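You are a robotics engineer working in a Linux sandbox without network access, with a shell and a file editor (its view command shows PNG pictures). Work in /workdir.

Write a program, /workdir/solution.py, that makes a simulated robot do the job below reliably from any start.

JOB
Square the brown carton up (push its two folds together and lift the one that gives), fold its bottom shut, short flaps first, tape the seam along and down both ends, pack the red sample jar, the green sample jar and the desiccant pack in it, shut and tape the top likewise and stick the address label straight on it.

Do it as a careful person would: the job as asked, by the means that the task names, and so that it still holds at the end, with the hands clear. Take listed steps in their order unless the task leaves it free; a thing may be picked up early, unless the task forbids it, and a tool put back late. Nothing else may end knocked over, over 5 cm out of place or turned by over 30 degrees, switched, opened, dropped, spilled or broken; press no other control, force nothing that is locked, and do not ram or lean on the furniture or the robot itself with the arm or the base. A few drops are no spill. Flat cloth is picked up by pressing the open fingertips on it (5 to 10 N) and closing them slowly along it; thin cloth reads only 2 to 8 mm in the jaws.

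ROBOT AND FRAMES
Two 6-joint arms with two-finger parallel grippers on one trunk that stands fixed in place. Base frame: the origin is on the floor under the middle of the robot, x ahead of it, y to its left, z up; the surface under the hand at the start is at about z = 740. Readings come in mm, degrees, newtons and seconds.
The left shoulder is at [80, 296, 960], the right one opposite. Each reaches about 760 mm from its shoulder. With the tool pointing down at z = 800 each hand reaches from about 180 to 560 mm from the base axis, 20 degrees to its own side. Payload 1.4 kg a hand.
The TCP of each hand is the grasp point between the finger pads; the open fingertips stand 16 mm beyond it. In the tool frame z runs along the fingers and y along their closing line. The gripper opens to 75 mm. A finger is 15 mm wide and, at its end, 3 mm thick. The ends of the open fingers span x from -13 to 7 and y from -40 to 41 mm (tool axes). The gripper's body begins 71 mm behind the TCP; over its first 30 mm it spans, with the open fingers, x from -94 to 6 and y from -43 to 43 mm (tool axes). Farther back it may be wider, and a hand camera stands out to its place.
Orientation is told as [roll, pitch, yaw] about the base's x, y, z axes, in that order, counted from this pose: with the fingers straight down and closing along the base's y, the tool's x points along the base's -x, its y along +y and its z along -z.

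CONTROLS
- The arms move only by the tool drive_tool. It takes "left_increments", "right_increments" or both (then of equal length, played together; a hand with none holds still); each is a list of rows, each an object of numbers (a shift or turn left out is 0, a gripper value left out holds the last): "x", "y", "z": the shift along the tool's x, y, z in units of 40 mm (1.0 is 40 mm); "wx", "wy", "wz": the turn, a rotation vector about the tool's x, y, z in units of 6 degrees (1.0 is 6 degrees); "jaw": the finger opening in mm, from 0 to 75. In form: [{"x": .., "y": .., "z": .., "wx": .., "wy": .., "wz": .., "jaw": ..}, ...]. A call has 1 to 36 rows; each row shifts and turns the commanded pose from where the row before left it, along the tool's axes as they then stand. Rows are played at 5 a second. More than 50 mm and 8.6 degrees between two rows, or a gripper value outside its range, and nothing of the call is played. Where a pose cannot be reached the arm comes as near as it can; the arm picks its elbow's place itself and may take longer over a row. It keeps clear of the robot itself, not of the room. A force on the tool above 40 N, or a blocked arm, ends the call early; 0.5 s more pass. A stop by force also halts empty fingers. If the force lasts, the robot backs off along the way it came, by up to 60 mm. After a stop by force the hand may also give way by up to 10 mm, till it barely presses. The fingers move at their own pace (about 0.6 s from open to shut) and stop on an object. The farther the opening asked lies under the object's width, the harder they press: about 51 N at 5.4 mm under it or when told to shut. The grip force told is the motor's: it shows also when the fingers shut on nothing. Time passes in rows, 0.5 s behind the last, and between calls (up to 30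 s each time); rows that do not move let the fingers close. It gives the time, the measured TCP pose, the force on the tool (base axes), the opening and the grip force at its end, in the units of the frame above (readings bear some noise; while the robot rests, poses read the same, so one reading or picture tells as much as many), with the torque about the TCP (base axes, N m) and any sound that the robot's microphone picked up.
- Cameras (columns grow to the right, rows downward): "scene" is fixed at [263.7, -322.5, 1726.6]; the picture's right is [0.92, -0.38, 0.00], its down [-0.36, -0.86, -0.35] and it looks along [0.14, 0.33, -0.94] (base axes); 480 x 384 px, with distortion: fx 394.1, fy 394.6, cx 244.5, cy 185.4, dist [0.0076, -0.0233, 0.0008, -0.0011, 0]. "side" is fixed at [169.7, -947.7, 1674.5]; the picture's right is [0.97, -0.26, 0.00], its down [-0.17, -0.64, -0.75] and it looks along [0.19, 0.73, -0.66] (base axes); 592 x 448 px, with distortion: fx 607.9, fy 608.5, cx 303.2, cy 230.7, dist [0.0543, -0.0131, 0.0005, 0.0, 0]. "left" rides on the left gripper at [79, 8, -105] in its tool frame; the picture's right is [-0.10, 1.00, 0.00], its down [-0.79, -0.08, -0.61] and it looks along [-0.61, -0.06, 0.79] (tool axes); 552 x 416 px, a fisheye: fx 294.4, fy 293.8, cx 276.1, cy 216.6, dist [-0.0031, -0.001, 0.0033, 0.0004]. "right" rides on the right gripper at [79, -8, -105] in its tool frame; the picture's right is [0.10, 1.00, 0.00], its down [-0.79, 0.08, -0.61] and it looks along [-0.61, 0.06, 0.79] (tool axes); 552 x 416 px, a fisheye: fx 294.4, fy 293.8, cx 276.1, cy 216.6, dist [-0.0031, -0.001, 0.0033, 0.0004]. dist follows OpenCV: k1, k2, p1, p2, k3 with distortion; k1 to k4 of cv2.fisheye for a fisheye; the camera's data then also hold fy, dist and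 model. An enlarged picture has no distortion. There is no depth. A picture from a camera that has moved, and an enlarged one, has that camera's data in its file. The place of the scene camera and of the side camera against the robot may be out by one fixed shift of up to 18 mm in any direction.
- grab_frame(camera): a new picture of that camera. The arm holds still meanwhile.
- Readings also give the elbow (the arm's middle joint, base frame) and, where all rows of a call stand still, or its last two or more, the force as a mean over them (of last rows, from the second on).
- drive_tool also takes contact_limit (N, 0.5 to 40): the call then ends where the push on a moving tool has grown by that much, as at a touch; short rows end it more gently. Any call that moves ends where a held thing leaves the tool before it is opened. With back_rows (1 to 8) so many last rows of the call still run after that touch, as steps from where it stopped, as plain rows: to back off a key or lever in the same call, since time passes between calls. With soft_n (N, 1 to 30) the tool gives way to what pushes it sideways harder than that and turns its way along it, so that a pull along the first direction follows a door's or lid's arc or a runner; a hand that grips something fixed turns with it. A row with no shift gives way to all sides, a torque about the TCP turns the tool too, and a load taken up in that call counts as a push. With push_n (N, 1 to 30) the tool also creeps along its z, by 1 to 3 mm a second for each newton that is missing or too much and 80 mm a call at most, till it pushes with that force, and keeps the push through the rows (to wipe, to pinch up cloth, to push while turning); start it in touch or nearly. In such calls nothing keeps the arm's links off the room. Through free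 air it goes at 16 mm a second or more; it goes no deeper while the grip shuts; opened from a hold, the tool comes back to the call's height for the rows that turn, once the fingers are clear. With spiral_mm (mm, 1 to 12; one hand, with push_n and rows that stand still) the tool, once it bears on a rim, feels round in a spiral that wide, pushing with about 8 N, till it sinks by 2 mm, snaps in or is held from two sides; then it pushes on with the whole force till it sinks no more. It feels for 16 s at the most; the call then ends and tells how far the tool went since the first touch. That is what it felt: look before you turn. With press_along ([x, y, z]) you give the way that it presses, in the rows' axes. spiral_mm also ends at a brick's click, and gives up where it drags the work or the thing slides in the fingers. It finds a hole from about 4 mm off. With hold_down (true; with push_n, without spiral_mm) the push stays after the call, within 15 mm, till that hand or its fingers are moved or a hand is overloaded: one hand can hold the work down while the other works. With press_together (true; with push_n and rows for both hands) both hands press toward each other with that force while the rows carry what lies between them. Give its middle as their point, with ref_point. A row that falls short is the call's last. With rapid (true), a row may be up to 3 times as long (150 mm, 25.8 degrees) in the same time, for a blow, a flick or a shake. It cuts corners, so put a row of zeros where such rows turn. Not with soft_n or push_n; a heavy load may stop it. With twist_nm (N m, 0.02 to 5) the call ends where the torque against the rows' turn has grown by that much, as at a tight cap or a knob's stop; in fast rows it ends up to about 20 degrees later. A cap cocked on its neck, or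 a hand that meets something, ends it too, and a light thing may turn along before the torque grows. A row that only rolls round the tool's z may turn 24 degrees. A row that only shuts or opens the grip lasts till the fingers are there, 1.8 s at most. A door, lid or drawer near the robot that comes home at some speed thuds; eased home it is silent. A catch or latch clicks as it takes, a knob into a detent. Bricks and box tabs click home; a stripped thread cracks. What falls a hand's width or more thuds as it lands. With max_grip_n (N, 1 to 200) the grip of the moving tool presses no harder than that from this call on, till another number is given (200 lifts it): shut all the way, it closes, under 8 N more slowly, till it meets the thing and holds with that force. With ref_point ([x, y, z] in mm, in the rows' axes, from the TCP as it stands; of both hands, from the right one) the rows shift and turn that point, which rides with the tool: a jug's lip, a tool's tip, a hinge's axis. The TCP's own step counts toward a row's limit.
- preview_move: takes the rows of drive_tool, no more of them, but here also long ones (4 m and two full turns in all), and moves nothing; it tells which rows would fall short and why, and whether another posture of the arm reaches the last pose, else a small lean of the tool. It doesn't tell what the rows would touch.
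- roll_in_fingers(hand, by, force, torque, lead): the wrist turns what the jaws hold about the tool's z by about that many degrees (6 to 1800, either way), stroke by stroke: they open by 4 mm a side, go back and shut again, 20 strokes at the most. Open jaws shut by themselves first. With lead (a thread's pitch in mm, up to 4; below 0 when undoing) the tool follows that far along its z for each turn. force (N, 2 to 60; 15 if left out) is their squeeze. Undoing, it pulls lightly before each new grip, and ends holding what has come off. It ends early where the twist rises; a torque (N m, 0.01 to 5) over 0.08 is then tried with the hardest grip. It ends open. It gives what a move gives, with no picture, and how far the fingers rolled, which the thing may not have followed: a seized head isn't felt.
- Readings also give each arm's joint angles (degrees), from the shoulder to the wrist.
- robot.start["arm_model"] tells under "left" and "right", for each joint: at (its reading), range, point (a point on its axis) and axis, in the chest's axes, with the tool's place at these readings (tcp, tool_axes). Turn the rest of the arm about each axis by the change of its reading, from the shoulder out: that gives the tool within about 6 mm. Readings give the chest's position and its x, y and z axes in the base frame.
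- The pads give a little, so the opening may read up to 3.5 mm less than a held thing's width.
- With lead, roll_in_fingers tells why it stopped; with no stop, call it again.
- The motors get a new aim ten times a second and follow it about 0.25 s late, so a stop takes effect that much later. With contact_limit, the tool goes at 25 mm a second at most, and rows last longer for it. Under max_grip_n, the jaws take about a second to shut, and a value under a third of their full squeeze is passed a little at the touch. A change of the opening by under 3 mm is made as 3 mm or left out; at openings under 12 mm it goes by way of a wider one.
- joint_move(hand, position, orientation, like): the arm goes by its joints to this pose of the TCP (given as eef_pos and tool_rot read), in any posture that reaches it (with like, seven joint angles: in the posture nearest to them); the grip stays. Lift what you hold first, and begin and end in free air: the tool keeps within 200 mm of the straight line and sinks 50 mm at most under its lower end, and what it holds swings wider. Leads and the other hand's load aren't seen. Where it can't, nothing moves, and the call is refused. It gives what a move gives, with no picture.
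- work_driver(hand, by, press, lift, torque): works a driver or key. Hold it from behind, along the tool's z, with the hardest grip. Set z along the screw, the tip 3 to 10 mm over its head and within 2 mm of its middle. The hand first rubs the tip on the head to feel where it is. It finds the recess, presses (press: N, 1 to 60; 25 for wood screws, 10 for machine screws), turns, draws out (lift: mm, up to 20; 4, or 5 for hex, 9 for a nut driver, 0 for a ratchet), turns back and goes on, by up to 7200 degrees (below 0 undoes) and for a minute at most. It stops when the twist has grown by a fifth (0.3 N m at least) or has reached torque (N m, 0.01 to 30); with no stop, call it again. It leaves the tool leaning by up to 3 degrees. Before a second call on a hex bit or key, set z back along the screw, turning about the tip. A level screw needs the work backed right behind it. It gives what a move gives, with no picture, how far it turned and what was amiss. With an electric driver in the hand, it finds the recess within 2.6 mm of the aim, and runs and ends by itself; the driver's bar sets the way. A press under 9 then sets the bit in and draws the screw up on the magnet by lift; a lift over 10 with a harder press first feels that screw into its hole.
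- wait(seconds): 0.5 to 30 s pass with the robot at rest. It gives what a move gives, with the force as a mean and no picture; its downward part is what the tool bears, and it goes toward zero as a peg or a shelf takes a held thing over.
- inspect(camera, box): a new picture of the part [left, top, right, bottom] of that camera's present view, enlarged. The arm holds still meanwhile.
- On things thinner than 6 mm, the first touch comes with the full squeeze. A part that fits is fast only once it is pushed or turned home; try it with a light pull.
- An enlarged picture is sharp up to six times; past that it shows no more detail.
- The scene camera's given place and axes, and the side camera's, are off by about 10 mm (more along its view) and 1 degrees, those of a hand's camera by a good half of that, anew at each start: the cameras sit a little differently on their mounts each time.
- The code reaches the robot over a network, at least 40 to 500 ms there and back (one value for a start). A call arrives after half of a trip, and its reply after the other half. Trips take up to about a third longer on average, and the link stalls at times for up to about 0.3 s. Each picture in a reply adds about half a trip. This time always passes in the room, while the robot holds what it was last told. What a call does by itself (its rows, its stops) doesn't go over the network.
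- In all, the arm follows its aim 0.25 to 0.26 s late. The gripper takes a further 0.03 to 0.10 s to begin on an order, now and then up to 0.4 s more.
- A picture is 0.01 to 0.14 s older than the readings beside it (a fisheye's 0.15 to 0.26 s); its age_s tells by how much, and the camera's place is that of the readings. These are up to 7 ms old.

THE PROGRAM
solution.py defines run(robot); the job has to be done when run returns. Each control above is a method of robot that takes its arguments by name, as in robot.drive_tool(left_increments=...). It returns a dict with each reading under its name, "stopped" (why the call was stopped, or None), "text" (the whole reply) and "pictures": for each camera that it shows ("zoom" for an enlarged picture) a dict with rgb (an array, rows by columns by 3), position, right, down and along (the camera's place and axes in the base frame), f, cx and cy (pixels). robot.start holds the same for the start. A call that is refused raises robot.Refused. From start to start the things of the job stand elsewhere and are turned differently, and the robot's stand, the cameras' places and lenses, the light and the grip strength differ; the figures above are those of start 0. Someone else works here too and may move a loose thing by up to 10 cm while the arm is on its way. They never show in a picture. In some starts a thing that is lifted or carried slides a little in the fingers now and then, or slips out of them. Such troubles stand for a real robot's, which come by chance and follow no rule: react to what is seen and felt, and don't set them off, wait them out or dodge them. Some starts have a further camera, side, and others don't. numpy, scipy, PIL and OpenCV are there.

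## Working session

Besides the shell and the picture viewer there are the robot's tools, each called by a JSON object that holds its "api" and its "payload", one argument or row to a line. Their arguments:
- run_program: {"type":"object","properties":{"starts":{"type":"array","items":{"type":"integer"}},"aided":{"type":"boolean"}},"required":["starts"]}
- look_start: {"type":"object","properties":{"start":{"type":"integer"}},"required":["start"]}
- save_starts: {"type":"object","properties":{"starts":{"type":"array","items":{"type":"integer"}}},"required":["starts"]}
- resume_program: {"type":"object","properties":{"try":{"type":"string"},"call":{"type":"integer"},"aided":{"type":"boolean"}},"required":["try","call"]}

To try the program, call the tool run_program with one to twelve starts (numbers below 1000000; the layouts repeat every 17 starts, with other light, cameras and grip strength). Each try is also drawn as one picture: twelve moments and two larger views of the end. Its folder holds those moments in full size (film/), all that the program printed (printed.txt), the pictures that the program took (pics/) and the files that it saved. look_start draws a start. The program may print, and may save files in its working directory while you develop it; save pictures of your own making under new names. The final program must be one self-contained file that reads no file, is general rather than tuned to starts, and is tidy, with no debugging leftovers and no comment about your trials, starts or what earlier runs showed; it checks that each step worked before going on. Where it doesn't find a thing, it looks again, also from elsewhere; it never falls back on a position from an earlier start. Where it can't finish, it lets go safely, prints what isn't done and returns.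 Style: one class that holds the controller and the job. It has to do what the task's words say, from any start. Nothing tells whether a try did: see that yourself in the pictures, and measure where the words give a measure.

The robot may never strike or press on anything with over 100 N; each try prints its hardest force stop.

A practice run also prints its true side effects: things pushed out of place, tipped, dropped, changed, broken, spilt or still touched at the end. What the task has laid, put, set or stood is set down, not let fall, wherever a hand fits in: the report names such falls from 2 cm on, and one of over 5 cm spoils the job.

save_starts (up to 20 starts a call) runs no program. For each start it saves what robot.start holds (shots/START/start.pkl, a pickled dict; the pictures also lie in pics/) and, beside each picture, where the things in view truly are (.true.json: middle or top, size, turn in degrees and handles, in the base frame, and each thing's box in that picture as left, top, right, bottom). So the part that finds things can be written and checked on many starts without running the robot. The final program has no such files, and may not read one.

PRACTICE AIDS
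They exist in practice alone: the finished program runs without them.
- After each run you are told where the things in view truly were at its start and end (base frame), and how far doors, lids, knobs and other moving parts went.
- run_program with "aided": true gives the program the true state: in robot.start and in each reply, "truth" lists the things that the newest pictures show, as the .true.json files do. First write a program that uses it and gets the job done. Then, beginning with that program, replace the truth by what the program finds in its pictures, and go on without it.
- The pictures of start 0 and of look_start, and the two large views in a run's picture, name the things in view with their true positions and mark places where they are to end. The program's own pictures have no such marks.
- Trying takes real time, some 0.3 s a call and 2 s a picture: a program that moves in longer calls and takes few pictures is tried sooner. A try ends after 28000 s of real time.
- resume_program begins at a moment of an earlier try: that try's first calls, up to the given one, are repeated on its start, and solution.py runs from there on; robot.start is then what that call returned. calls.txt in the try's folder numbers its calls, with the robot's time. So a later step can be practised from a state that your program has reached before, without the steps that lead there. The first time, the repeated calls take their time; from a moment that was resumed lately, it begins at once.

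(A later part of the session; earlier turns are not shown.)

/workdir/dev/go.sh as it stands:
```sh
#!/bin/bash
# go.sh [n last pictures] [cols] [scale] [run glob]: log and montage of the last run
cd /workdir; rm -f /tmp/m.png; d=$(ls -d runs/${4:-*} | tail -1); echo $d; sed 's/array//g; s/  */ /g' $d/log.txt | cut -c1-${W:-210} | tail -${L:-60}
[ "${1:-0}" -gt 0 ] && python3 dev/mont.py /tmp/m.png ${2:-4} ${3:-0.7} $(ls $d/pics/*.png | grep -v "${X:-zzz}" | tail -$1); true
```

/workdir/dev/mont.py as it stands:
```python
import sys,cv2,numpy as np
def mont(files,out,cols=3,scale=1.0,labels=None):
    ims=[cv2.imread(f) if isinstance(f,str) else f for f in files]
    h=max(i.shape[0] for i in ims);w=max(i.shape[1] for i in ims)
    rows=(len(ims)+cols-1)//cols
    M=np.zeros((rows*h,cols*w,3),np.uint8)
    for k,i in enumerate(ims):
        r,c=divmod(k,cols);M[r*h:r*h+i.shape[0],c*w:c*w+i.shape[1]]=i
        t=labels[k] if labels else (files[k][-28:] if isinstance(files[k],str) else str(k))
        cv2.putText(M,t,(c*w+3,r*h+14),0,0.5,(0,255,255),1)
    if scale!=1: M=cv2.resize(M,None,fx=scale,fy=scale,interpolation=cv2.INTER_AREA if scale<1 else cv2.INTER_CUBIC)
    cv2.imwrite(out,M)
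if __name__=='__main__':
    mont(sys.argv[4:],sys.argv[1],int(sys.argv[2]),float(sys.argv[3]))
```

{"api": "resume_program", "payload": {
  "try": "067_start0",
  "call": 200,
  "aided": true
}}

```text
start 0: the program ran to its end; ended at 431 s after 26 calls; force stops 0; side effects: parcel back bottom is still touched; parcel gun is still touched; picture: runs/068_start0/film.png
truly, at the start (base frame, mm): brown carton middle [412.0, -70.0, 742.0], turned -90.0 degrees; red sample jar middle [300.0, 237.0, 760.0], turned 121.0 degrees; brown carton inside top [367.0, -70.0, 823.0], turned -90.0 degrees; green sample jar middle [424.0, 189.0, 760.0], turned -6.0 degrees; desiccant pack middle [430.0, 304.0, 752.0], turned -174.0 degrees; address label middle [527.0, 190.0, 815.0], turned -90.0 degrees; brown carton left bottom flap middle [325.0, -35.0, 748.0], turned to 0.0 degrees (shut 90.0, open 0.0); brown carton front bottom flap middle [321.0, -70.0, 742.0], turned to 0.0 degrees (shut 90.0, open 0.0); brown carton left wall middle [412.0, -35.0, 748.0], turned to 2.0 degrees (shut 90.0, open 0.0); brown carton back bottom flap middle [321.0, -230.0, 751.0], turned to 0.0 degrees (shut 90.0, open 0.0); brown carton right bottom flap middle [324.0, -265.0, 745.0], turned to -0.0 degrees (shut 90.0, open 0.0); brown carton back wall middle [412.0, -230.0, 751.0], turned to 178.0 degrees (shut 90.0, open 0.0); brown carton left top flap middle [499.0, -35.0, 748.0], turned to 0.0 degrees (shut 90.0, open 0.0); brown carton front top flap middle [503.0, -70.0, 742.0], turned to 0.0 degrees (shut 90.0, open 0.0); brown carton right wall middle [412.0, -265.0, 745.0], turned to 2.0 degrees (shut 90.0, open 0.0); brown carton back top flap middle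 [503.0, -230.0, 751.0], turned to 0.0 degrees (shut 90.0, open 0.0)
truly, at the end (base frame, mm): brown carton middle [410.0, -194.0, 871.0], turned -32.0 degrees; red sample jar middle [300.0, 237.0, 760.0], turned 121.0 degrees; brown carton inside top [453.0, -125.0, 916.0], turned -32.0 degrees; green sample jar middle [424.0, 189.0, 760.0], turned -6.0 degrees; desiccant pack middle [430.0, 304.0, 752.0], turned -174.0 degrees; address label middle [527.0, 190.0, 815.0], turned -90.0 degrees; brown carton back bottom flap middle [481.0, -94.0, 922.0], turned to 89.7 degrees (shut 90.0, open 0.0); brown carton right bottom flap middle [521.0, -166.0, 918.0], turned to 89.7 degrees (shut 90.0, open 0.0); blue tape gun middle [389.0, -69.0, 1086.0], turned -27.0 degrees; brown carton back wall middle [502.0, -60.0, 871.0], turned to 92.4 degrees (shut 90.0, open 0.0); brown carton right wall middle [555.0, -189.0, 871.0], turned to 87.6 degrees (shut 90.0, open 0.0); brown carton front bottom flap middle [427.0, -167.0, 946.0], turned to 53.3 degrees (shut 90.0, open 0.0); brown carton left bottom flap middle [391.0, -88.0, 918.0], turned to 89.7 degrees (shut 90.0, open 0.0); brown carton back top flap middle [502.0, -60.0, 780.0], turned to -0.1 degrees (shut 90.0, open 0.0); brown carton right top flap middle [555.0, -189.0, 784.0], turned to -0.0 degrees (shut 90.0, open 0.0); brown carton left wall middle [357.0, -65.0, 871.0], turned to 87.6 degrees (shut 90.0, open 0.0)
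truly, parts that move: brown carton left bottom flap turns from 90 (shut) to 0 (open) degrees: 0 at the start, 0 to 104.6 on the way, 89.7 at the end; brown carton front bottom flap turns from 90 (shut) to 0 (open) degrees: 0 at the start, -2.2 to 90.3 on the way, 53.3 at the end; brown carton left wall turns from 90 (shut) to 0 (open) degrees: 2 at the start, 2 to 89.6 on the way, 87.6 at the end; brown carton back bottom flap turns from 90 (shut) to 0 (open) degrees: 0 at the start, -1.4 to 90.3 on the way, 89.7 at the end; brown carton right bottom flap turns from 90 (shut) to 0 (open) degrees: -0 at the start, -0 to 111.2 on the way, 89.7 at the end; brown carton back wall turns from 90 (shut) to 0 (open) degrees: 178 at the start, 90.4 to 178 on the way, 92.4 at the end; brown carton left top flap turns from 90 (shut) to 0 (open) degrees: 0 at the start, 0 to 0 on the way, 0 at the end; brown carton front top flap turns from 90 (shut) to 0 (open) degrees: 0 at the start, -2.7 to 1.3 on the way, 1.2 at the end
```

```bash
cd /workdir; L=90 bash dev/go.sh | grep -v " l tip"; python3 dev/mont.py /tmp/m.png 4 0.8 $(ls runs/068_start0/pics/*zoom.png | tail -12)
```

```text
runs/068_start0
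#214 probe tape:1426 bbf=90 fbf=90 lbf=90 rbf=90 [ 449.3 -130.8 -32.4] z=871 tilt=90?
#214 r tip=[ 574.1 -195.3 1067.9] e=[ 0.5 0. -6.7] er=[ 0.2 1.2 -0.1] F=[ 6.7 -4. -3.5] w=21.8
 roller [127.4 -1.4 -56.6]
#215 SOUND heard: rip
#216 probe tape:1428 bbf=90 fbf=90 lbf=90 rbf=90 [ 449.3 -130.3 -32.4] z=871 tilt=90?
#216 r tip=[ 568.7 -195.4 1124.5] e=[-5.1 -0. -0.1] er=[ 0.1 1.5 -0.7] F=[ 1.6 -2.4 -5.4] w=21.8
 roller [122.2 -5.2 0.1]
#218 probe tape:1430 bbf=90 fbf=90 lbf=90 rbf=90 [ 449.3 -130.3 -32.4] z=871 tilt=90?
#218 r tip=[ 539.5 -171.7 1151.9] e=[ 1.7 -0.2 -8.4] er=[ 0. 1.8 -0. ] F=[ 4.9 -0.6 -1.5] w=21.8
 roller [98.1 -2.8 27.4]
#220 probe tape:1432 bbf=90 fbf=90 lbf=90 rbf=90 [ 449.3 -130.3 -32.4] z=871 tilt=90?
#220 r tip=[ 540.6 -170.9 1133.2] e=[ 2.7 0.6 -3.4] er=[-0.2 0.1 -0. ] F=[2.9 0.7 5.2] w=21.8
 roller [104. 1.1 8.6]
#224 SOUND heard: snap
#225 probe tape:1438 bbf=90 fbf=53 lbf=90 rbf=90 rw=88 [ 448.8 -131.3 -32.4] z=871 tilt=90
#225 r tip=[ 348. -46.4 1126.6] e=[ 3.1 -2.8 -2.6] er=[-1.3 -0.4 -0.5] F=[3. 0.2 5.6] w=21.8
 roller [-77.4 -4.1 10.4]
#226 STOP stopped in row 17 (left hand): the arm was blocked (hand on something outside); the commanded pose is now the measured one
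FAILED RuntimeError('stopped in row 17 (left hand): the arm was blocked (hand on something outside); the commanded pose is now the measured one') ['tape:1439', 'move:67', 'move:385', 'play:359', 'drive:343'] 
 self.drive(**arguments)
== failed call 226 t=431.4
```

View /tmp/m.png

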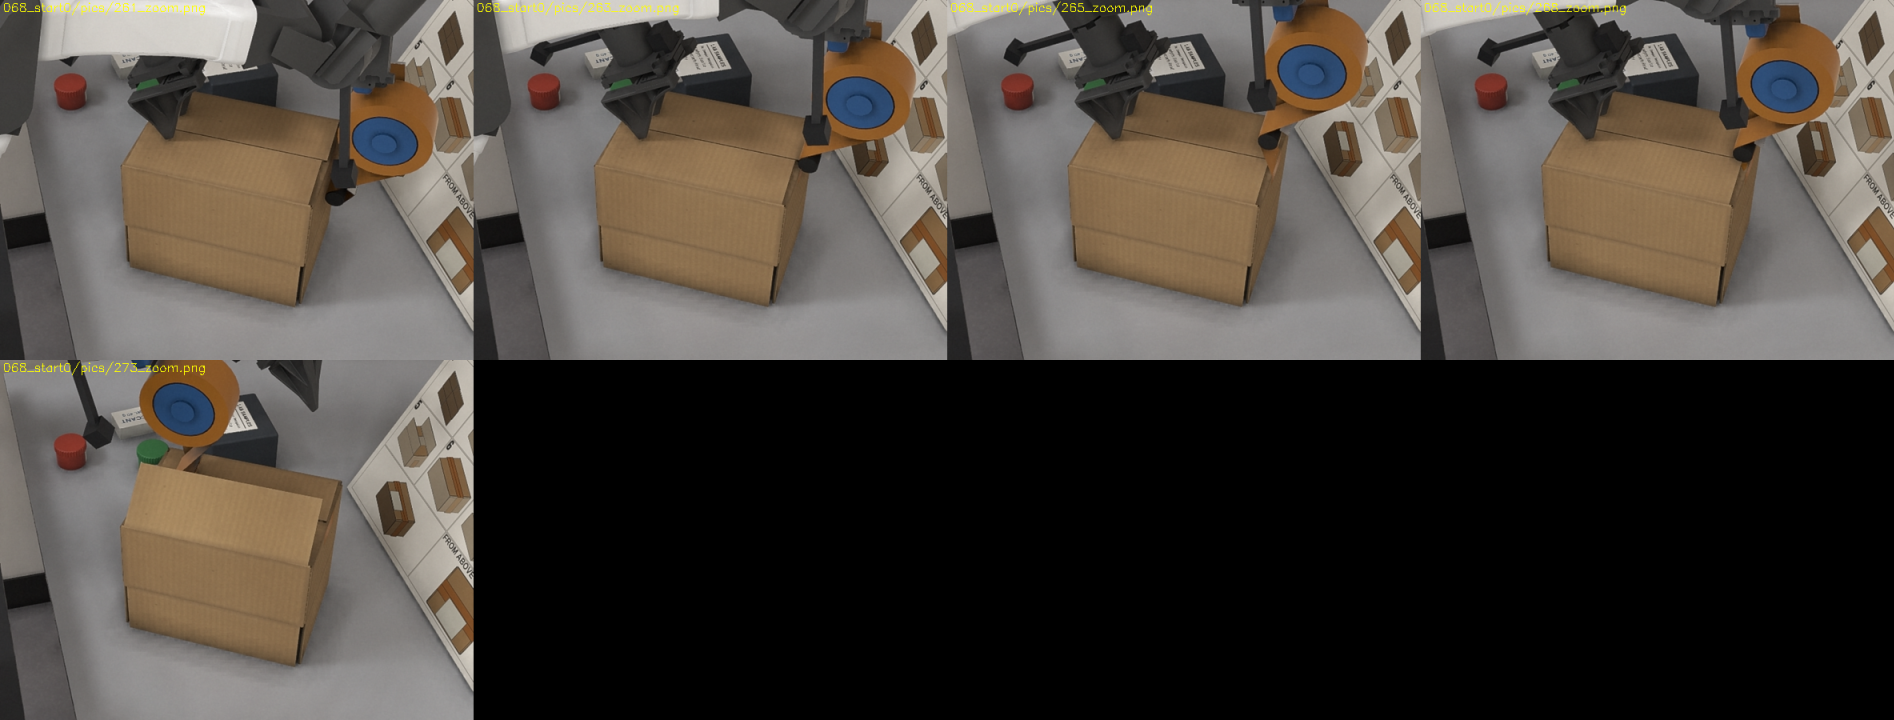

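```bash
cd /workdir; wc -l src/*.py; cat solution.py
```

```text
  275 src/a_head.py
  274 src/b_arm.py
  425 src/c_see.py
  228 src/d_erect.py
  291 src/e_close.py
   91 src/f_fill.py
    5 src/z_tail.py
 1589 total
import sys; sys.path.insert(0,'/workdir/dev')
from hz import *
def run(robot):
    g=Dev(robot); g.resume('067_start0','200')
    g.steps('tape')
```

```bash
cd /workdir; cat src/a_head.py src/b_arm.py
```

```text
"""Erect, pack, tape and label a carton with two soft-jointed arms.

Lengths are in mm, angles in degrees, forces in N, all in the base frame.  A waypoint is
(position, axes, wrench): where the tool is to stand and what it is to exert there.  The joints
are springs, so a wrench is made by commanding them past the waypoint.  A set of boxes is
(centres, axes, half sizes).
"""
import warnings
from functools import partial
from itertools import combinations, product

import cv2
import numpy as np
from scipy.ndimage import map_coordinates
from scipy.sparse.csgraph import dijkstra
from scipy.spatial.distance import cdist
from scipy.spatial.transform import Rotation

LEFT, RIGHT = HANDS = ('left', 'right')
LYING, INVERTED, UPRIGHT = 'lying', 'inverted', 'upright'
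HINGE = {INVERTED: 181.5, UPRIGHT: 104.4}
GOODS = 'red', 'green', 'pack'
TAPING = -35
SLOTS = {'red': (TAPING, 72, 45), 'green': (TAPING, 15, 10), 'pack': (90, 62, 30)}
HOME = np.array([455., -130])
OTHER = {LEFT: RIGHT, RIGHT: LEFT}
SIDE = {LEFT: 1, RIGHT: -1}
SHOULDER = {hand: np.array([60, 300. * SIDE[hand], 960]) for hand in HANDS}
JOINT_LOW = np.array([-148., -88, 2, -88, 2, -118])
JOINT_HIGH = np.array([173., 118, 175, 88, 178, 118])
STIFFNESS = np.array([80., 80, 80, 10, 10, 10])
FLEX = .085
SAG = np.array([0, 2.5, -1, 5.5, 1.5, 0]) / 1000
DOWN = np.diag([-1., 1, -1])
EX, EY, EZ = np.eye(3)
TIP, OUTER = np.array([-3., 0, 16]), np.array([-3., -37.5, 16])
PARKED = {LEFT: np.array([-25., -4, 106, 66, 34, -79]), RIGHT: np.array([-33., -39, 104, 70, 36, 61])}
BALL = 42
STAND = (np.array([(35., 0, 660), (-55, 0, 1000), (-55, 0, 1600)]), np.array([np.eye(3)] * 3),
         np.array([(125., 450, 200), (35, 35, 400), (130, 170, 250)]))
TABLE = 740.
CARD = 3.4
LENS = np.array([79., 0, -105])
CORNERS = np.array(list(product((-1, 1), repeat=3)))


def require(condition, otherwise):
    if not condition:
        raise RuntimeError(otherwise)


def vec(*values):
    return np.array(values, float)


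def cs(angle):
    return np.cos(np.radians(angle)), np.sin(np.radians(angle))


def rx(angle):
    c, s = cs(angle)
    return np.array([[1, 0, 0], [0, c, -s], [0, s, c]])


def ry(angle):
    c, s = cs(angle)
    return np.array([[c, 0, s], [0, 1, 0], [-s, 0, c]])


def rz(angle):
    c, s = cs(angle)
    return np.array([[c, -s, 0], [s, c, 0], [0, 0, 1]])


def turned(rotvec):
    return Rotation.from_rotvec(np.radians(rotvec)).as_matrix()


def rotvec(axes):
    return np.degrees(Rotation.from_matrix(axes).as_rotvec())


def norm(v):
    return np.linalg.norm(v, axis=-1)


def wrap(angle, period=360):
    return (angle + period / 2) % period - period / 2


def aim(heading, pitch, roll=0):
    """Tool axes that point along a heading, pitched up from straight down."""
    return rz(heading) @ ry(-pitch) @ DOWN @ rz(roll)


def way(point, axes, force=(0, 0, 0), at=TIP, torque=(0, 0, 0)):
    """Waypoint that puts the tool's point `at` on `point` and exerts `force` there."""
    arm = axes @ at
    return point - arm, axes, np.r_[force, np.cross(arm / 1000, force) + torque]


def spot(place, point):
    """A point given in the frame of a place (x, y, heading) on the table."""
    return vec(*place[:2], TABLE) + np.asarray(point) @ rz(place[2]).T


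def moved(place, x, y, turn=0):
    return vec(*spot(place, (x, y, 0))[:2], place[2] + turn)


def local(place, point, axes, force=(0, 0, 0), at=TIP, torque=(0, 0, 0)):
    """A waypoint given in the frame of a place."""
    turn = rz(place[2])
    return way(spot(place, point), turn @ axes, turn @ force, at, turn @ torque)


def shifted(waypoint, shift):
    return (waypoint[0] + shift, *waypoint[1:])


def both(*moments):
    """Each hand's path from a series of moments, which give each hand a waypoint."""
    return {hand: [moment[hand] for moment in moments] for hand in moments[0]}


def box(centre, heading, half):
    return vec(centre), rz(heading)[None], vec(half)


def joined(sets):
    return tuple(map(np.concatenate, zip(*sets)))


def corners(boxes):
    return boxes[0][:, None] + (CORNERS * boxes[2][:, None]) @ boxes[1].transpose(0, 2, 1)


def drum(x, y, radius, low, high):
    return np.array([(x + radius * cs(a)[0], y + radius * cs(a)[1], z) for a in range(0, 360, 18) for z in (low, high)])


def forward(hand, q):
    """Tool position and axes, and the joints' places and axes."""
    g = -SIDE[hand]
    base = rz(g * q[0])
    shoulder = SHOULDER[hand] + base[:, 0] * 20
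    elbow = shoulder + base @ ry(q[1]) @ (0, 0, 264)
    wrist = elbow + base @ ry(q[1] + q[2]) @ (-60, 0, 245)
    bent = base @ ry(q[1] + q[2] + q[3])
    neck = wrist + bent[:, 2] * 74
    axes = bent @ rx(g * (q[4] - 90)) @ rz(g * q[5])
    places = np.array([SHOULDER[hand], shoulder, elbow, wrist, neck, neck])
    pins = np.array([g * EZ, base[:, 1], base[:, 1], base[:, 1], g * bent[:, 0], g * axes[:, 2]])
    return neck + axes @ (44, 0, 166.3), axes, places, pins


def inverse(hand, position, axes):
    """Joint angles for a tool pose, and how many mm of reach are left."""
    g = -SIDE[hand]
    neck = position - axes @ (44, 0, 166.3) - SHOULDER[hand]
    heading = np.degrees(np.arctan2(neck[1], neck[0]))
    local = rz(-heading) @ axes
    pitch = (np.degrees(np.arctan2(local[0, 2], local[2, 2])) + 60) % 360 - 60
    sway = -np.degrees(np.arcsin(np.clip(local[1, 2], -1, 1)))
    rest = (ry(pitch) @ rx(sway)).T @ local
    out, up = np.hypot(*neck[:2]) - 20 - 74 * cs(pitch)[1], neck[2] - 74 * cs(pitch)[0]
    span, fore = np.hypot(out, up), np.hypot(245, 60)
    bend = np.arccos(np.clip((span ** 2 - 264 ** 2 - fore ** 2) / (2 * 264 * fore), -1, 1))
    lift = np.degrees(np.arctan2(out, up) - np.arctan2(fore * np.sin(bend), 264 + fore * np.cos(bend)))
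    elbow = np.degrees(bend + np.arctan2(60, 245))
    roll = np.degrees(np.arctan2(rest[1, 0], rest[0, 0]))
    return vec(g * heading, lift, elbow, pitch - lift - elbow, 90 + g * sway, g * roll), 264 + fore - span


def yielding(hand, q, wrench=np.zeros(6)):
    """Degrees by which the links sag under the hand's weight, and by which the joints give under a wrench."""
    position, axes, places, pins = forward(hand, q)
    levers = np.cross(pins, position - places)
    sag = -SAG * (levers - np.cross(pins, axes @ (36, 0, 100)))[:, 2]
    return sag, np.degrees((levers @ wrench[:3] / 1000 + pins @ wrench[3:]) / STIFFNESS) * (1 + FLEX)


def panels(centre, axes, shear, flaps):
    """The carton's twelve boards.  Its x runs along the seam and its z along the tube;
    flaps[end][wall] counts the walls at -y, +x, +y, -x, and end 1 is at +z."""
    slant = vec(-cs(shear)[0], cs(shear)[1], 0) * 80
    corners = [-115 * EX - slant, 115 * EX - slant, 115 * EX + slant, -115 * EX + slant]
    boards = []
    for k in range(4):
        a, b = corners[k], corners[(k + 1) % 4]
        length, middle, rise = norm(b - a), (a + b) / 2, (50.5, 47)[k % 2]
        along = (b - a) / length
        out = vec(along[1], -along[0], 0)
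        boards.append((middle + out * CARD / 2, np.c_[along, out, EZ], (length / 2, CARD / 2, rise)))
        for end, z in enumerate((-EZ, EZ)):
            c, s = cs(flaps[end][k])
            free, face = z * c - out * s, out * c + z * s
            boards.append((middle + z * rise + free * 40 + face * CARD / 2, np.c_[along, face, free],
                           (length / 2 - 3, CARD / 2, 40)))
    centres, frames, halves = map(np.array, zip(*boards))
    return centre + centres @ axes.T, axes @ frames, halves


def distance(points, boxes):
    """Signed distance from each point to the nearest box."""
    over = abs((points[None] - boxes[0][:, None]) @ boxes[1]) - boxes[2][:, None]
    return (norm(np.maximum(over, 0)) + np.minimum(over.max(2), 0)).min(0)


def off_line(points, a, b):
    """Least distance of the points from a line segment."""
    share = np.clip((points - a) @ (b - a) / ((b - a) @ (b - a)), 0, 1)
    return norm(points - a - share[:, None] * (b - a)).min()


def cast(boxes, eye, rays):
    """How many ray lengths from the eye each ray meets its first box, and which."""
    origin = np.einsum('bi,bij->bj', eye - boxes[0], boxes[1])[:, None]
    local = rays @ boxes[1] + 1e-12
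    a, b = (-boxes[2][:, None] - origin) / local, (boxes[2][:, None] - origin) / local
    enter, leave = np.minimum(a, b).max(2), np.maximum(a, b).min(2)
    hits = np.where((enter <= leave) & (enter > 0), enter, np.inf)
    return hits.min(0), hits.argmin(0)


def project(camera, points):
    local = (points - camera['position']) @ camera['axes']
    k = camera.get('dist', np.zeros(5))
    if camera.get('model') == 'fisheye':
        radius = np.maximum(norm(local[..., :2]), 1e-9)
        t = np.arctan2(radius, local[..., 2])
        flat = local[..., :2] * (t * np.polyval([*k[::-1], 1], t * t) / radius)[..., None]
    else:
        flat = np.clip(local[..., :2] / np.maximum(local[..., 2:], 1), -1.5, 1.5)
        x, y = flat[..., 0], flat[..., 1]
        r2 = x * x + y * y
        skew = np.stack([2 * k[2] * x * y + k[3] * (r2 + 2 * x * x), k[2] * (r2 + 2 * y * y) + 2 * k[3] * x * y], -1)
        flat = flat * np.polyval([k[4], k[1], k[0], 1], r2)[..., None] + skew
    return flat * (camera['f'], camera.get('fy', camera['f'])) + (camera['cx'], camera['cy'])


def sample(image, pixels):
    return map_coordinates(image, [pixels[..., 1], pixels[..., 0]], order=1, cval=np.nan)


def ramp(value, low, high):
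    return np.clip((value - low) / (high - low), 0, 1)


def climb(score, x, steps, rounds=5):
    """Pattern search for the highest score."""
    x, best = vec(*x), score(x)
    for level in range(rounds):
        for _ in range(8):
            before = best
            for step in np.diag(steps) / 2 ** level:
                for trial in (x + step, x - step):
                    value = score(trial)
                    if value > best:
                        x, best = trial, value
                        break
            if best == before:
                break
    return x, best


ROLLER, BALANCE = vec(235.5, -32.5, 0), vec(115, 10, 0)
FORWARD, REVERSED = (np.zeros(3), ry(-25) @ DOWN), (35 * EX, rz(180) @ ry(22) @ DOWN)
GUN = np.r_[drum(129.5, 26.5, 54, -29, 29), drum(235.5, -32.5, 12, -29, 29)[::3],
            [(x, y, z) for x, y in ((-60, 0), (100, -30), (160, -40), (200, -45), (225, -5)) for z in (-20, 20)]]
SOLIDS = {'red': [('red', drum(0, 0, 25, 0, 40))], 'green': [('green', drum(0, 0, 25, 0, 40))],
          'gun': [('blue', CORNERS * (62, 11, 14) + (3, -2, 29)), ('orange', drum(129.5, 26.5, 54, 5, 53)),
                  ('blue', drum(129.5, 26.5, 37, 54, 55))]}


class Packer:
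    """The arm controller, the vision and the job."""

    def __init__(self, robot):
        self.robot = robot
        self.reading = robot.start
        self.given = {name: {k: v for k, v in picture.items() if k != 'rgb'} | {'size': picture['rgb'].shape[1::-1]}
                      for name, picture in robot.start['pictures'].items()}
        self.offset = {hand: np.zeros(6) for hand in HANDS}
        self.base = {hand: (SHOULDER[hand], np.eye(3)) for hand in HANDS}
        self.mount = {name: np.zeros(6) for name in (*HANDS, 'scene')}
        self.jaw = {hand: robot.start[hand + '_grip_width'] for hand in HANDS}
        self.load = {hand: np.zeros((0, 3)) for hand in HANDS}
        self.things = {'anything': box((500, 0, TABLE), 0, (400, 700, 80)),
                       'wall': box((400, 700, 1000), 0, (600, 130, 600))}
        self.place, self.packed, self.grasp = {}, [], None
        self.stance, self.carton, self.rival = LYING, None, None
        self.clouds = {}
        self.random = np.random.default_rng(0)
        self.command, self.target = {}, {}
        self.resync()

    # ---- readings and motion

    def joints(self, hand):
        return np.delete(vec(*self.reading[hand + '_joint angles']), 2)

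    def pose(self, hand, q=None):
        """Where the tool truly stands at these joint readings, or now."""
        if q is None:
            q = self.joints(hand) + FLEX * (self.joints(hand) - self.command[hand])
        q = q + self.offset[hand]
        position, axes = forward(hand, q + yielding(hand, q)[0])[:2]
        origin, tilt = self.base[hand]
        return origin + tilt @ (position - SHOULDER[hand]), tilt @ axes

    def point(self, hand, at=TIP):
        position, axes = self.pose(hand)
        return position + axes @ at

    def width(self, hand):
        return self.reading[hand + '_grip_width']

    def miss(self, hand):
        """How far the fingertips are from their waypoint."""
        return norm(self.point(hand) - self.target[hand][0] - self.target[hand][1] @ TIP)

    def resync(self):
        """After a stop the commanded pose of both hands is the measured one."""
        for hand in HANDS:
            self.command[hand] = self.joints(hand)
            self.target[hand] = (*self.pose(hand), np.zeros(6))

    def solve(self, hand, waypoint):
        """Joint command for a waypoint, and its margin to the arm's limits."""
        position, axes, wrench = waypoint
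        origin, tilt = self.base[hand]
        q, spare = inverse(hand, SHOULDER[hand] + (position - origin) @ tilt, tilt.T @ axes)
        sag, give = yielding(hand, q, wrench)
        q = q - sag - self.offset[hand]
        both = np.array([q, q + give])
        return q + give, min((both - JOINT_LOW).min(), (JOINT_HIGH - both).min(), both[:, 2].min() - 20, spare)

    def drive(self, **arguments):
        self.reading = self.robot.drive_tool(**arguments)
        if self.reading['stopped'] or 'out of reach' in self.reading['text']:
            self.resync()
            raise RuntimeError(self.reading['stopped'] or 'a move fell short')

    def play(self, paths, jaw=None):
        """Play equally long lists of joint commands."""
        jaw = jaw if isinstance(jaw, dict) else dict.fromkeys(paths, jaw)
        for first in range(0, len(next(iter(paths.values()))), 36):
            arguments = {}
            for hand, path in paths.items():
                poses = [forward(hand, q)[:2] for q in (self.command[hand], *path[first:first + 36])]
                rows = [dict(zip(('x', 'y', 'z', 'wx', 'wy', 'wz'),
                                 np.r_[(b[0] - a[0]) @ a[1] / 40, rotvec(a[1].T @ b[1]) / 6].tolist()))
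                        for a, b in zip(poses, poses[1:])]
                if jaw.get(hand) is not None:
                    self.jaw[hand] = rows[0]['jaw'] = float(jaw[hand])
                arguments[hand + '_increments'] = rows
                self.command[hand] = path[first:first + 36][-1]
            self.drive(**arguments)

    @staticmethod
    def rows_between(hand, q0, q1, step, turn):
        a, b = forward(hand, q0), forward(hand, q1)
        return max(norm(b[0] - a[0]) / step, norm(rotvec(a[1].T @ b[1])) / turn)

    def move(self, paths, step=15, turn=6, hold=0, jaw=None):
        """Take the hands together through their waypoints along straight lines."""
        paths = {hand: path if isinstance(path, list) else [path] for hand, path in paths.items()}
        commands = {hand: [] for hand in paths}
        for leg in zip(*paths.values()):
            ends = {hand: (self.target[hand], end) for hand, end in zip(paths, leg)}
            count = 1 + int(max(max(norm(b[0] - a[0]) / step, norm(rotvec(a[1].T @ b[1])) / turn,
                                    self.rows_between(hand, self.solve(hand, a)[0], self.solve(hand, b)[0], 2 * step, 6))
                                for hand, (a, b) in ends.items()))
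            for hand, (a, b) in ends.items():
                swing = rotvec(a[1].T @ b[1])
                for f in np.arange(1, count + 1) / count:
                    q, margin = self.solve(hand, (a[0] + (b[0] - a[0]) * f, a[1] @ turned(swing * f),
                                                  a[2] + (b[2] - a[2]) * f))
                    if margin < 0:
                        self.resync_targets()
                        raise RuntimeError(f'the {hand} hand cannot reach {b[0].round()}')
                    commands[hand].append(q)
                self.target[hand] = b
        self.play({hand: path + path[-1:] * hold for hand, path in commands.items()}, jaw)

    def resync_targets(self):
        for hand in HANDS:
            self.target[hand] = (*self.pose(hand, self.command[hand]), np.zeros(6))

    def nudge(self, hand, shift, **options):
        """Move by a shift, and stop pushing."""
        self.move({hand: (self.target[hand][0] + shift, self.target[hand][1], np.zeros(6))}, **options)

    def grip(self, hand, opening, **options):
        self.jaw[hand] = opening
        self.drive(**{hand + '_increments': [{'jaw': float(opening)}] * 2}, **options)

    def pinch_card(self, hand):
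        self.grip(hand, 0)
        require(1.5 < self.width(hand) < 8, 'the flap is not in the fingers')

    # ---- clearance and routes

    def cloud(self, opening):
        """Points on the hand's surface, in the tool frame."""
        opening = 5 * round(opening / 5)
        if opening not in self.clouds:
            points = []
            for z in (16, 6, -6, -18, -32, -45, -58):
                heel = np.interp(-z, [-16, 8, 27, 38, 45], [-8, -33, -57, -79, -100])
                half = opening / 2 + np.interp(-z, [-16, 4, 25, 60], [3, 7, 25, 25])
                points += [(x, y, z) for x in np.linspace(heel, 2, 2 + int(-heel / 22))
                           for y in {half, -half, opening / 2, -opening / 2}]
            points += [(x, y, z) for x in np.linspace(-94, 6, 6) for y in np.linspace(-48, 48, 5) for z in (-71, -101)]
            points += [(33 * cs(a)[0] - 44, 33 * cs(a)[1], z) for z in (-120, -145, -170) for a in range(0, 360, 45)]
            points += [(x, y, z) for x in (65, 95) for y in (-22, 22) for z in (-95, -125)]
            points += [(79 - 100 * f, 0, -115 - 20 * f) for f in np.linspace(0, 1, 6)]
            self.clouds[opening] = np.array(points)
        return self.clouds[opening]

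    def body(self, hand, waypoint=None, q=None, opening=None):
        """Points on the hand, on its load and along the arm, and the hand's clearance to its own arm."""
        if q is None:
            q = self.joints(hand) if waypoint is None else self.solve(hand, (*waypoint[:2], np.zeros(6)))[0]
        position, axes = self.pose(hand, q)
        places = forward(hand, q + self.offset[hand])[2]
        cloud, load = (position + points @ axes.T
                       for points in (self.cloud(self.jaw[hand] if opening is None else opening), self.load[hand]))
        arm = [places[k] + (places[k + 1] - places[k]) * i / n for k, n in ((1, 5), (2, 6), (3, 2)) for i in range(n)]
        points = np.r_[cloud, load]
        own = min(off_line(points, places[0] - 100 * EZ, places[0]) - 65, off_line(points, *places[1:3]) - 45)
        return cloud, load, np.array([*arm, places[4]]), own

    @staticmethod
    def apart(a, b):
        """Clearance between two bodies, less the margins that the robot itself insists on."""
        parts = product(zip(a, (7, -5, 66)), zip(b, (7, -5, 66)))
        return min(cdist(u, v).min(initial=np.inf) - r - s for (u, r), (v, s) in parts)

    @staticmethod
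    def gaps(body, things):
        """Clearance of a body to the table, to the robot itself and to each thing."""
        points, radii = np.r_[body[:3]], np.repeat([0, 0, BALL], [len(part) for part in body[:3]])
        gaps = [(distance(points, thing) - radii).min() for thing in (STAND, *things)]
        return vec((points[:, 2] - radii).min() - TABLE, min(body[3], gaps[0]), *gaps[1:])

    def route(self, hand, goal, margin=25):
        """Joint waypoints of a free path; near its ends it may be as tight as they are."""
        other = joined(self.body(OTHER[hand], q=q)[:3] for q in (None, self.command[OTHER[hand]]))
        start, weight = self.command[hand], vec(8, 8, 6, 4, 3, 2)

        def gaps(q):
            body = self.body(hand, q=q)
            return np.r_[self.gaps(body, self.things.values()), self.apart(body, other)]

        def free(q):
            lengths = norm((q - [start, goal]) * weight)
            if lengths.min() > 25 and ((q < JOINT_LOW + 2).any() or (q > JOINT_HIGH - 2).any() or q[2] < 20):
                return False
            return (gaps(q) >= np.minimum(margin, (ends - 3 + .1 * lengths[:, None]).min(0))).all()

        def clear(path):
            for a, b in zip(path, path[1:]):
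                count = int(norm((b - a) * weight) / 20) + 1
                if not all(free(a + (b - a) * (i + 1) / count) for i in self.random.permutation(count)):
                    return False
            return True

        ends = np.array([gaps(start), gaps(goal)])
        if clear([start, goal]):
            return [start, goal]
        best, shortest = None, np.inf
        for k in range(2500):
            spread = self.random.uniform(30, 150 + k / 3) / weight / 2
            shares = ([self.random.random()], [.1, .9], [0, .5, 1])[k % 3 if k > 300 else k % 2]
            path = [start, *[start + (goal - start) * f + self.random.normal(size=6) * spread for f in shares], goal]
            length = norm(np.diff(path, axis=0) * weight).sum()
            if length < shortest and all(map(free, path[1:-1])) and clear(path):
                best, shortest = path, length
            if best and k > 120:
                return best
        raise RuntimeError(f'no free way for the {hand} hand')

    def transit(self, hand, waypoint, jaw=None, step=40):
        """Go through free air to a waypoint."""
        goal, margin = self.solve(hand, waypoint)
        if margin < 0:
            raise RuntimeError(f'the {hand} hand cannot reach {waypoint[0].round()}')
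        if jaw is not None:
            self.jaw[hand] = max(jaw, self.jaw[hand])
        path, commands = self.route(hand, goal), []
        for a, b in zip(path, path[1:]):
            probe = np.linspace(a, b, 13)
            count = 1 + int(12 * max(self.rows_between(hand, u, v, step, 8) for u, v in zip(probe, probe[1:])))
            commands += [*np.linspace(a, b, count + 1)[1:], b]
        self.target[hand] = waypoint
        self.play({hand: commands}, jaw)

    def room(self, paths, without=('carton',), opening=None, enough=-np.inf):
        """The least reach margin, in degrees, or half clearance along the hands' waypoints."""
        least = min(self.solve(hand, waypoint)[1] for hand, path in paths.items() for waypoint in path)
        things = [boxes for name, boxes in self.things.items() if name not in without]
        for moment in zip(*paths.values()):
            if least < enough:
                break
            bodies = [self.body(hand, waypoint, opening=opening) for hand, waypoint in zip(paths, moment)]
            for body in bodies:
                gaps = self.gaps(body, things)
                least = min(least, gaps[1:].min() / 2, gaps[0] + 18)
            if len(bodies) == 2:
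                least = min(least, self.apart(*bodies) / 2)
        return least

    def best(self, options, plan, good=8, least=0, **settings):
        """The first of the options whose plan has room enough, else the one with the most, else None."""
        best = None
        for option in options:
            room = self.room(plan(option), enough=least, **settings)
            if room > least:
                best, least = option, room
            if least >= good:
                break
        return best

    def choose(self, options, plan, **settings):
        option = self.best(options, plan, **settings)
        require(option is not None, 'no posture fits')
        return option

    def park(self, *hands):
        """Take the hands aside, to where their cameras watch the carton."""
        for hand in hands or sorted(HANDS, key=lambda hand: -self.point(hand)[2]):
            if norm(self.command[hand] - PARKED[hand]) > 1:
                self.transit(hand, (*self.pose(hand, PARKED[hand]), np.zeros(6)))

    def approach(self, waypoints, jaw):
        """Bring the hands up to the carton, and make sure that it is still in its place."""
        for hand, waypoint in waypoints.items():
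            self.transit(hand, waypoint, jaw[hand] if isinstance(jaw, dict) else jaw)
        self.glance(*waypoints)

    def anchor(self, hand):
        """Make the robot's own commanded pose equal to ours."""
        position, axes = forward(hand, self.command[hand])[:2]
        angles = Rotation.from_matrix(axes @ DOWN).as_euler('xyz', degrees=True)
        self.reading = self.robot.joint_move(hand=hand, position=position.tolist(), orientation=angles.tolist(),
                                             like=np.insert(self.command[hand], 2, 0).tolist())
```

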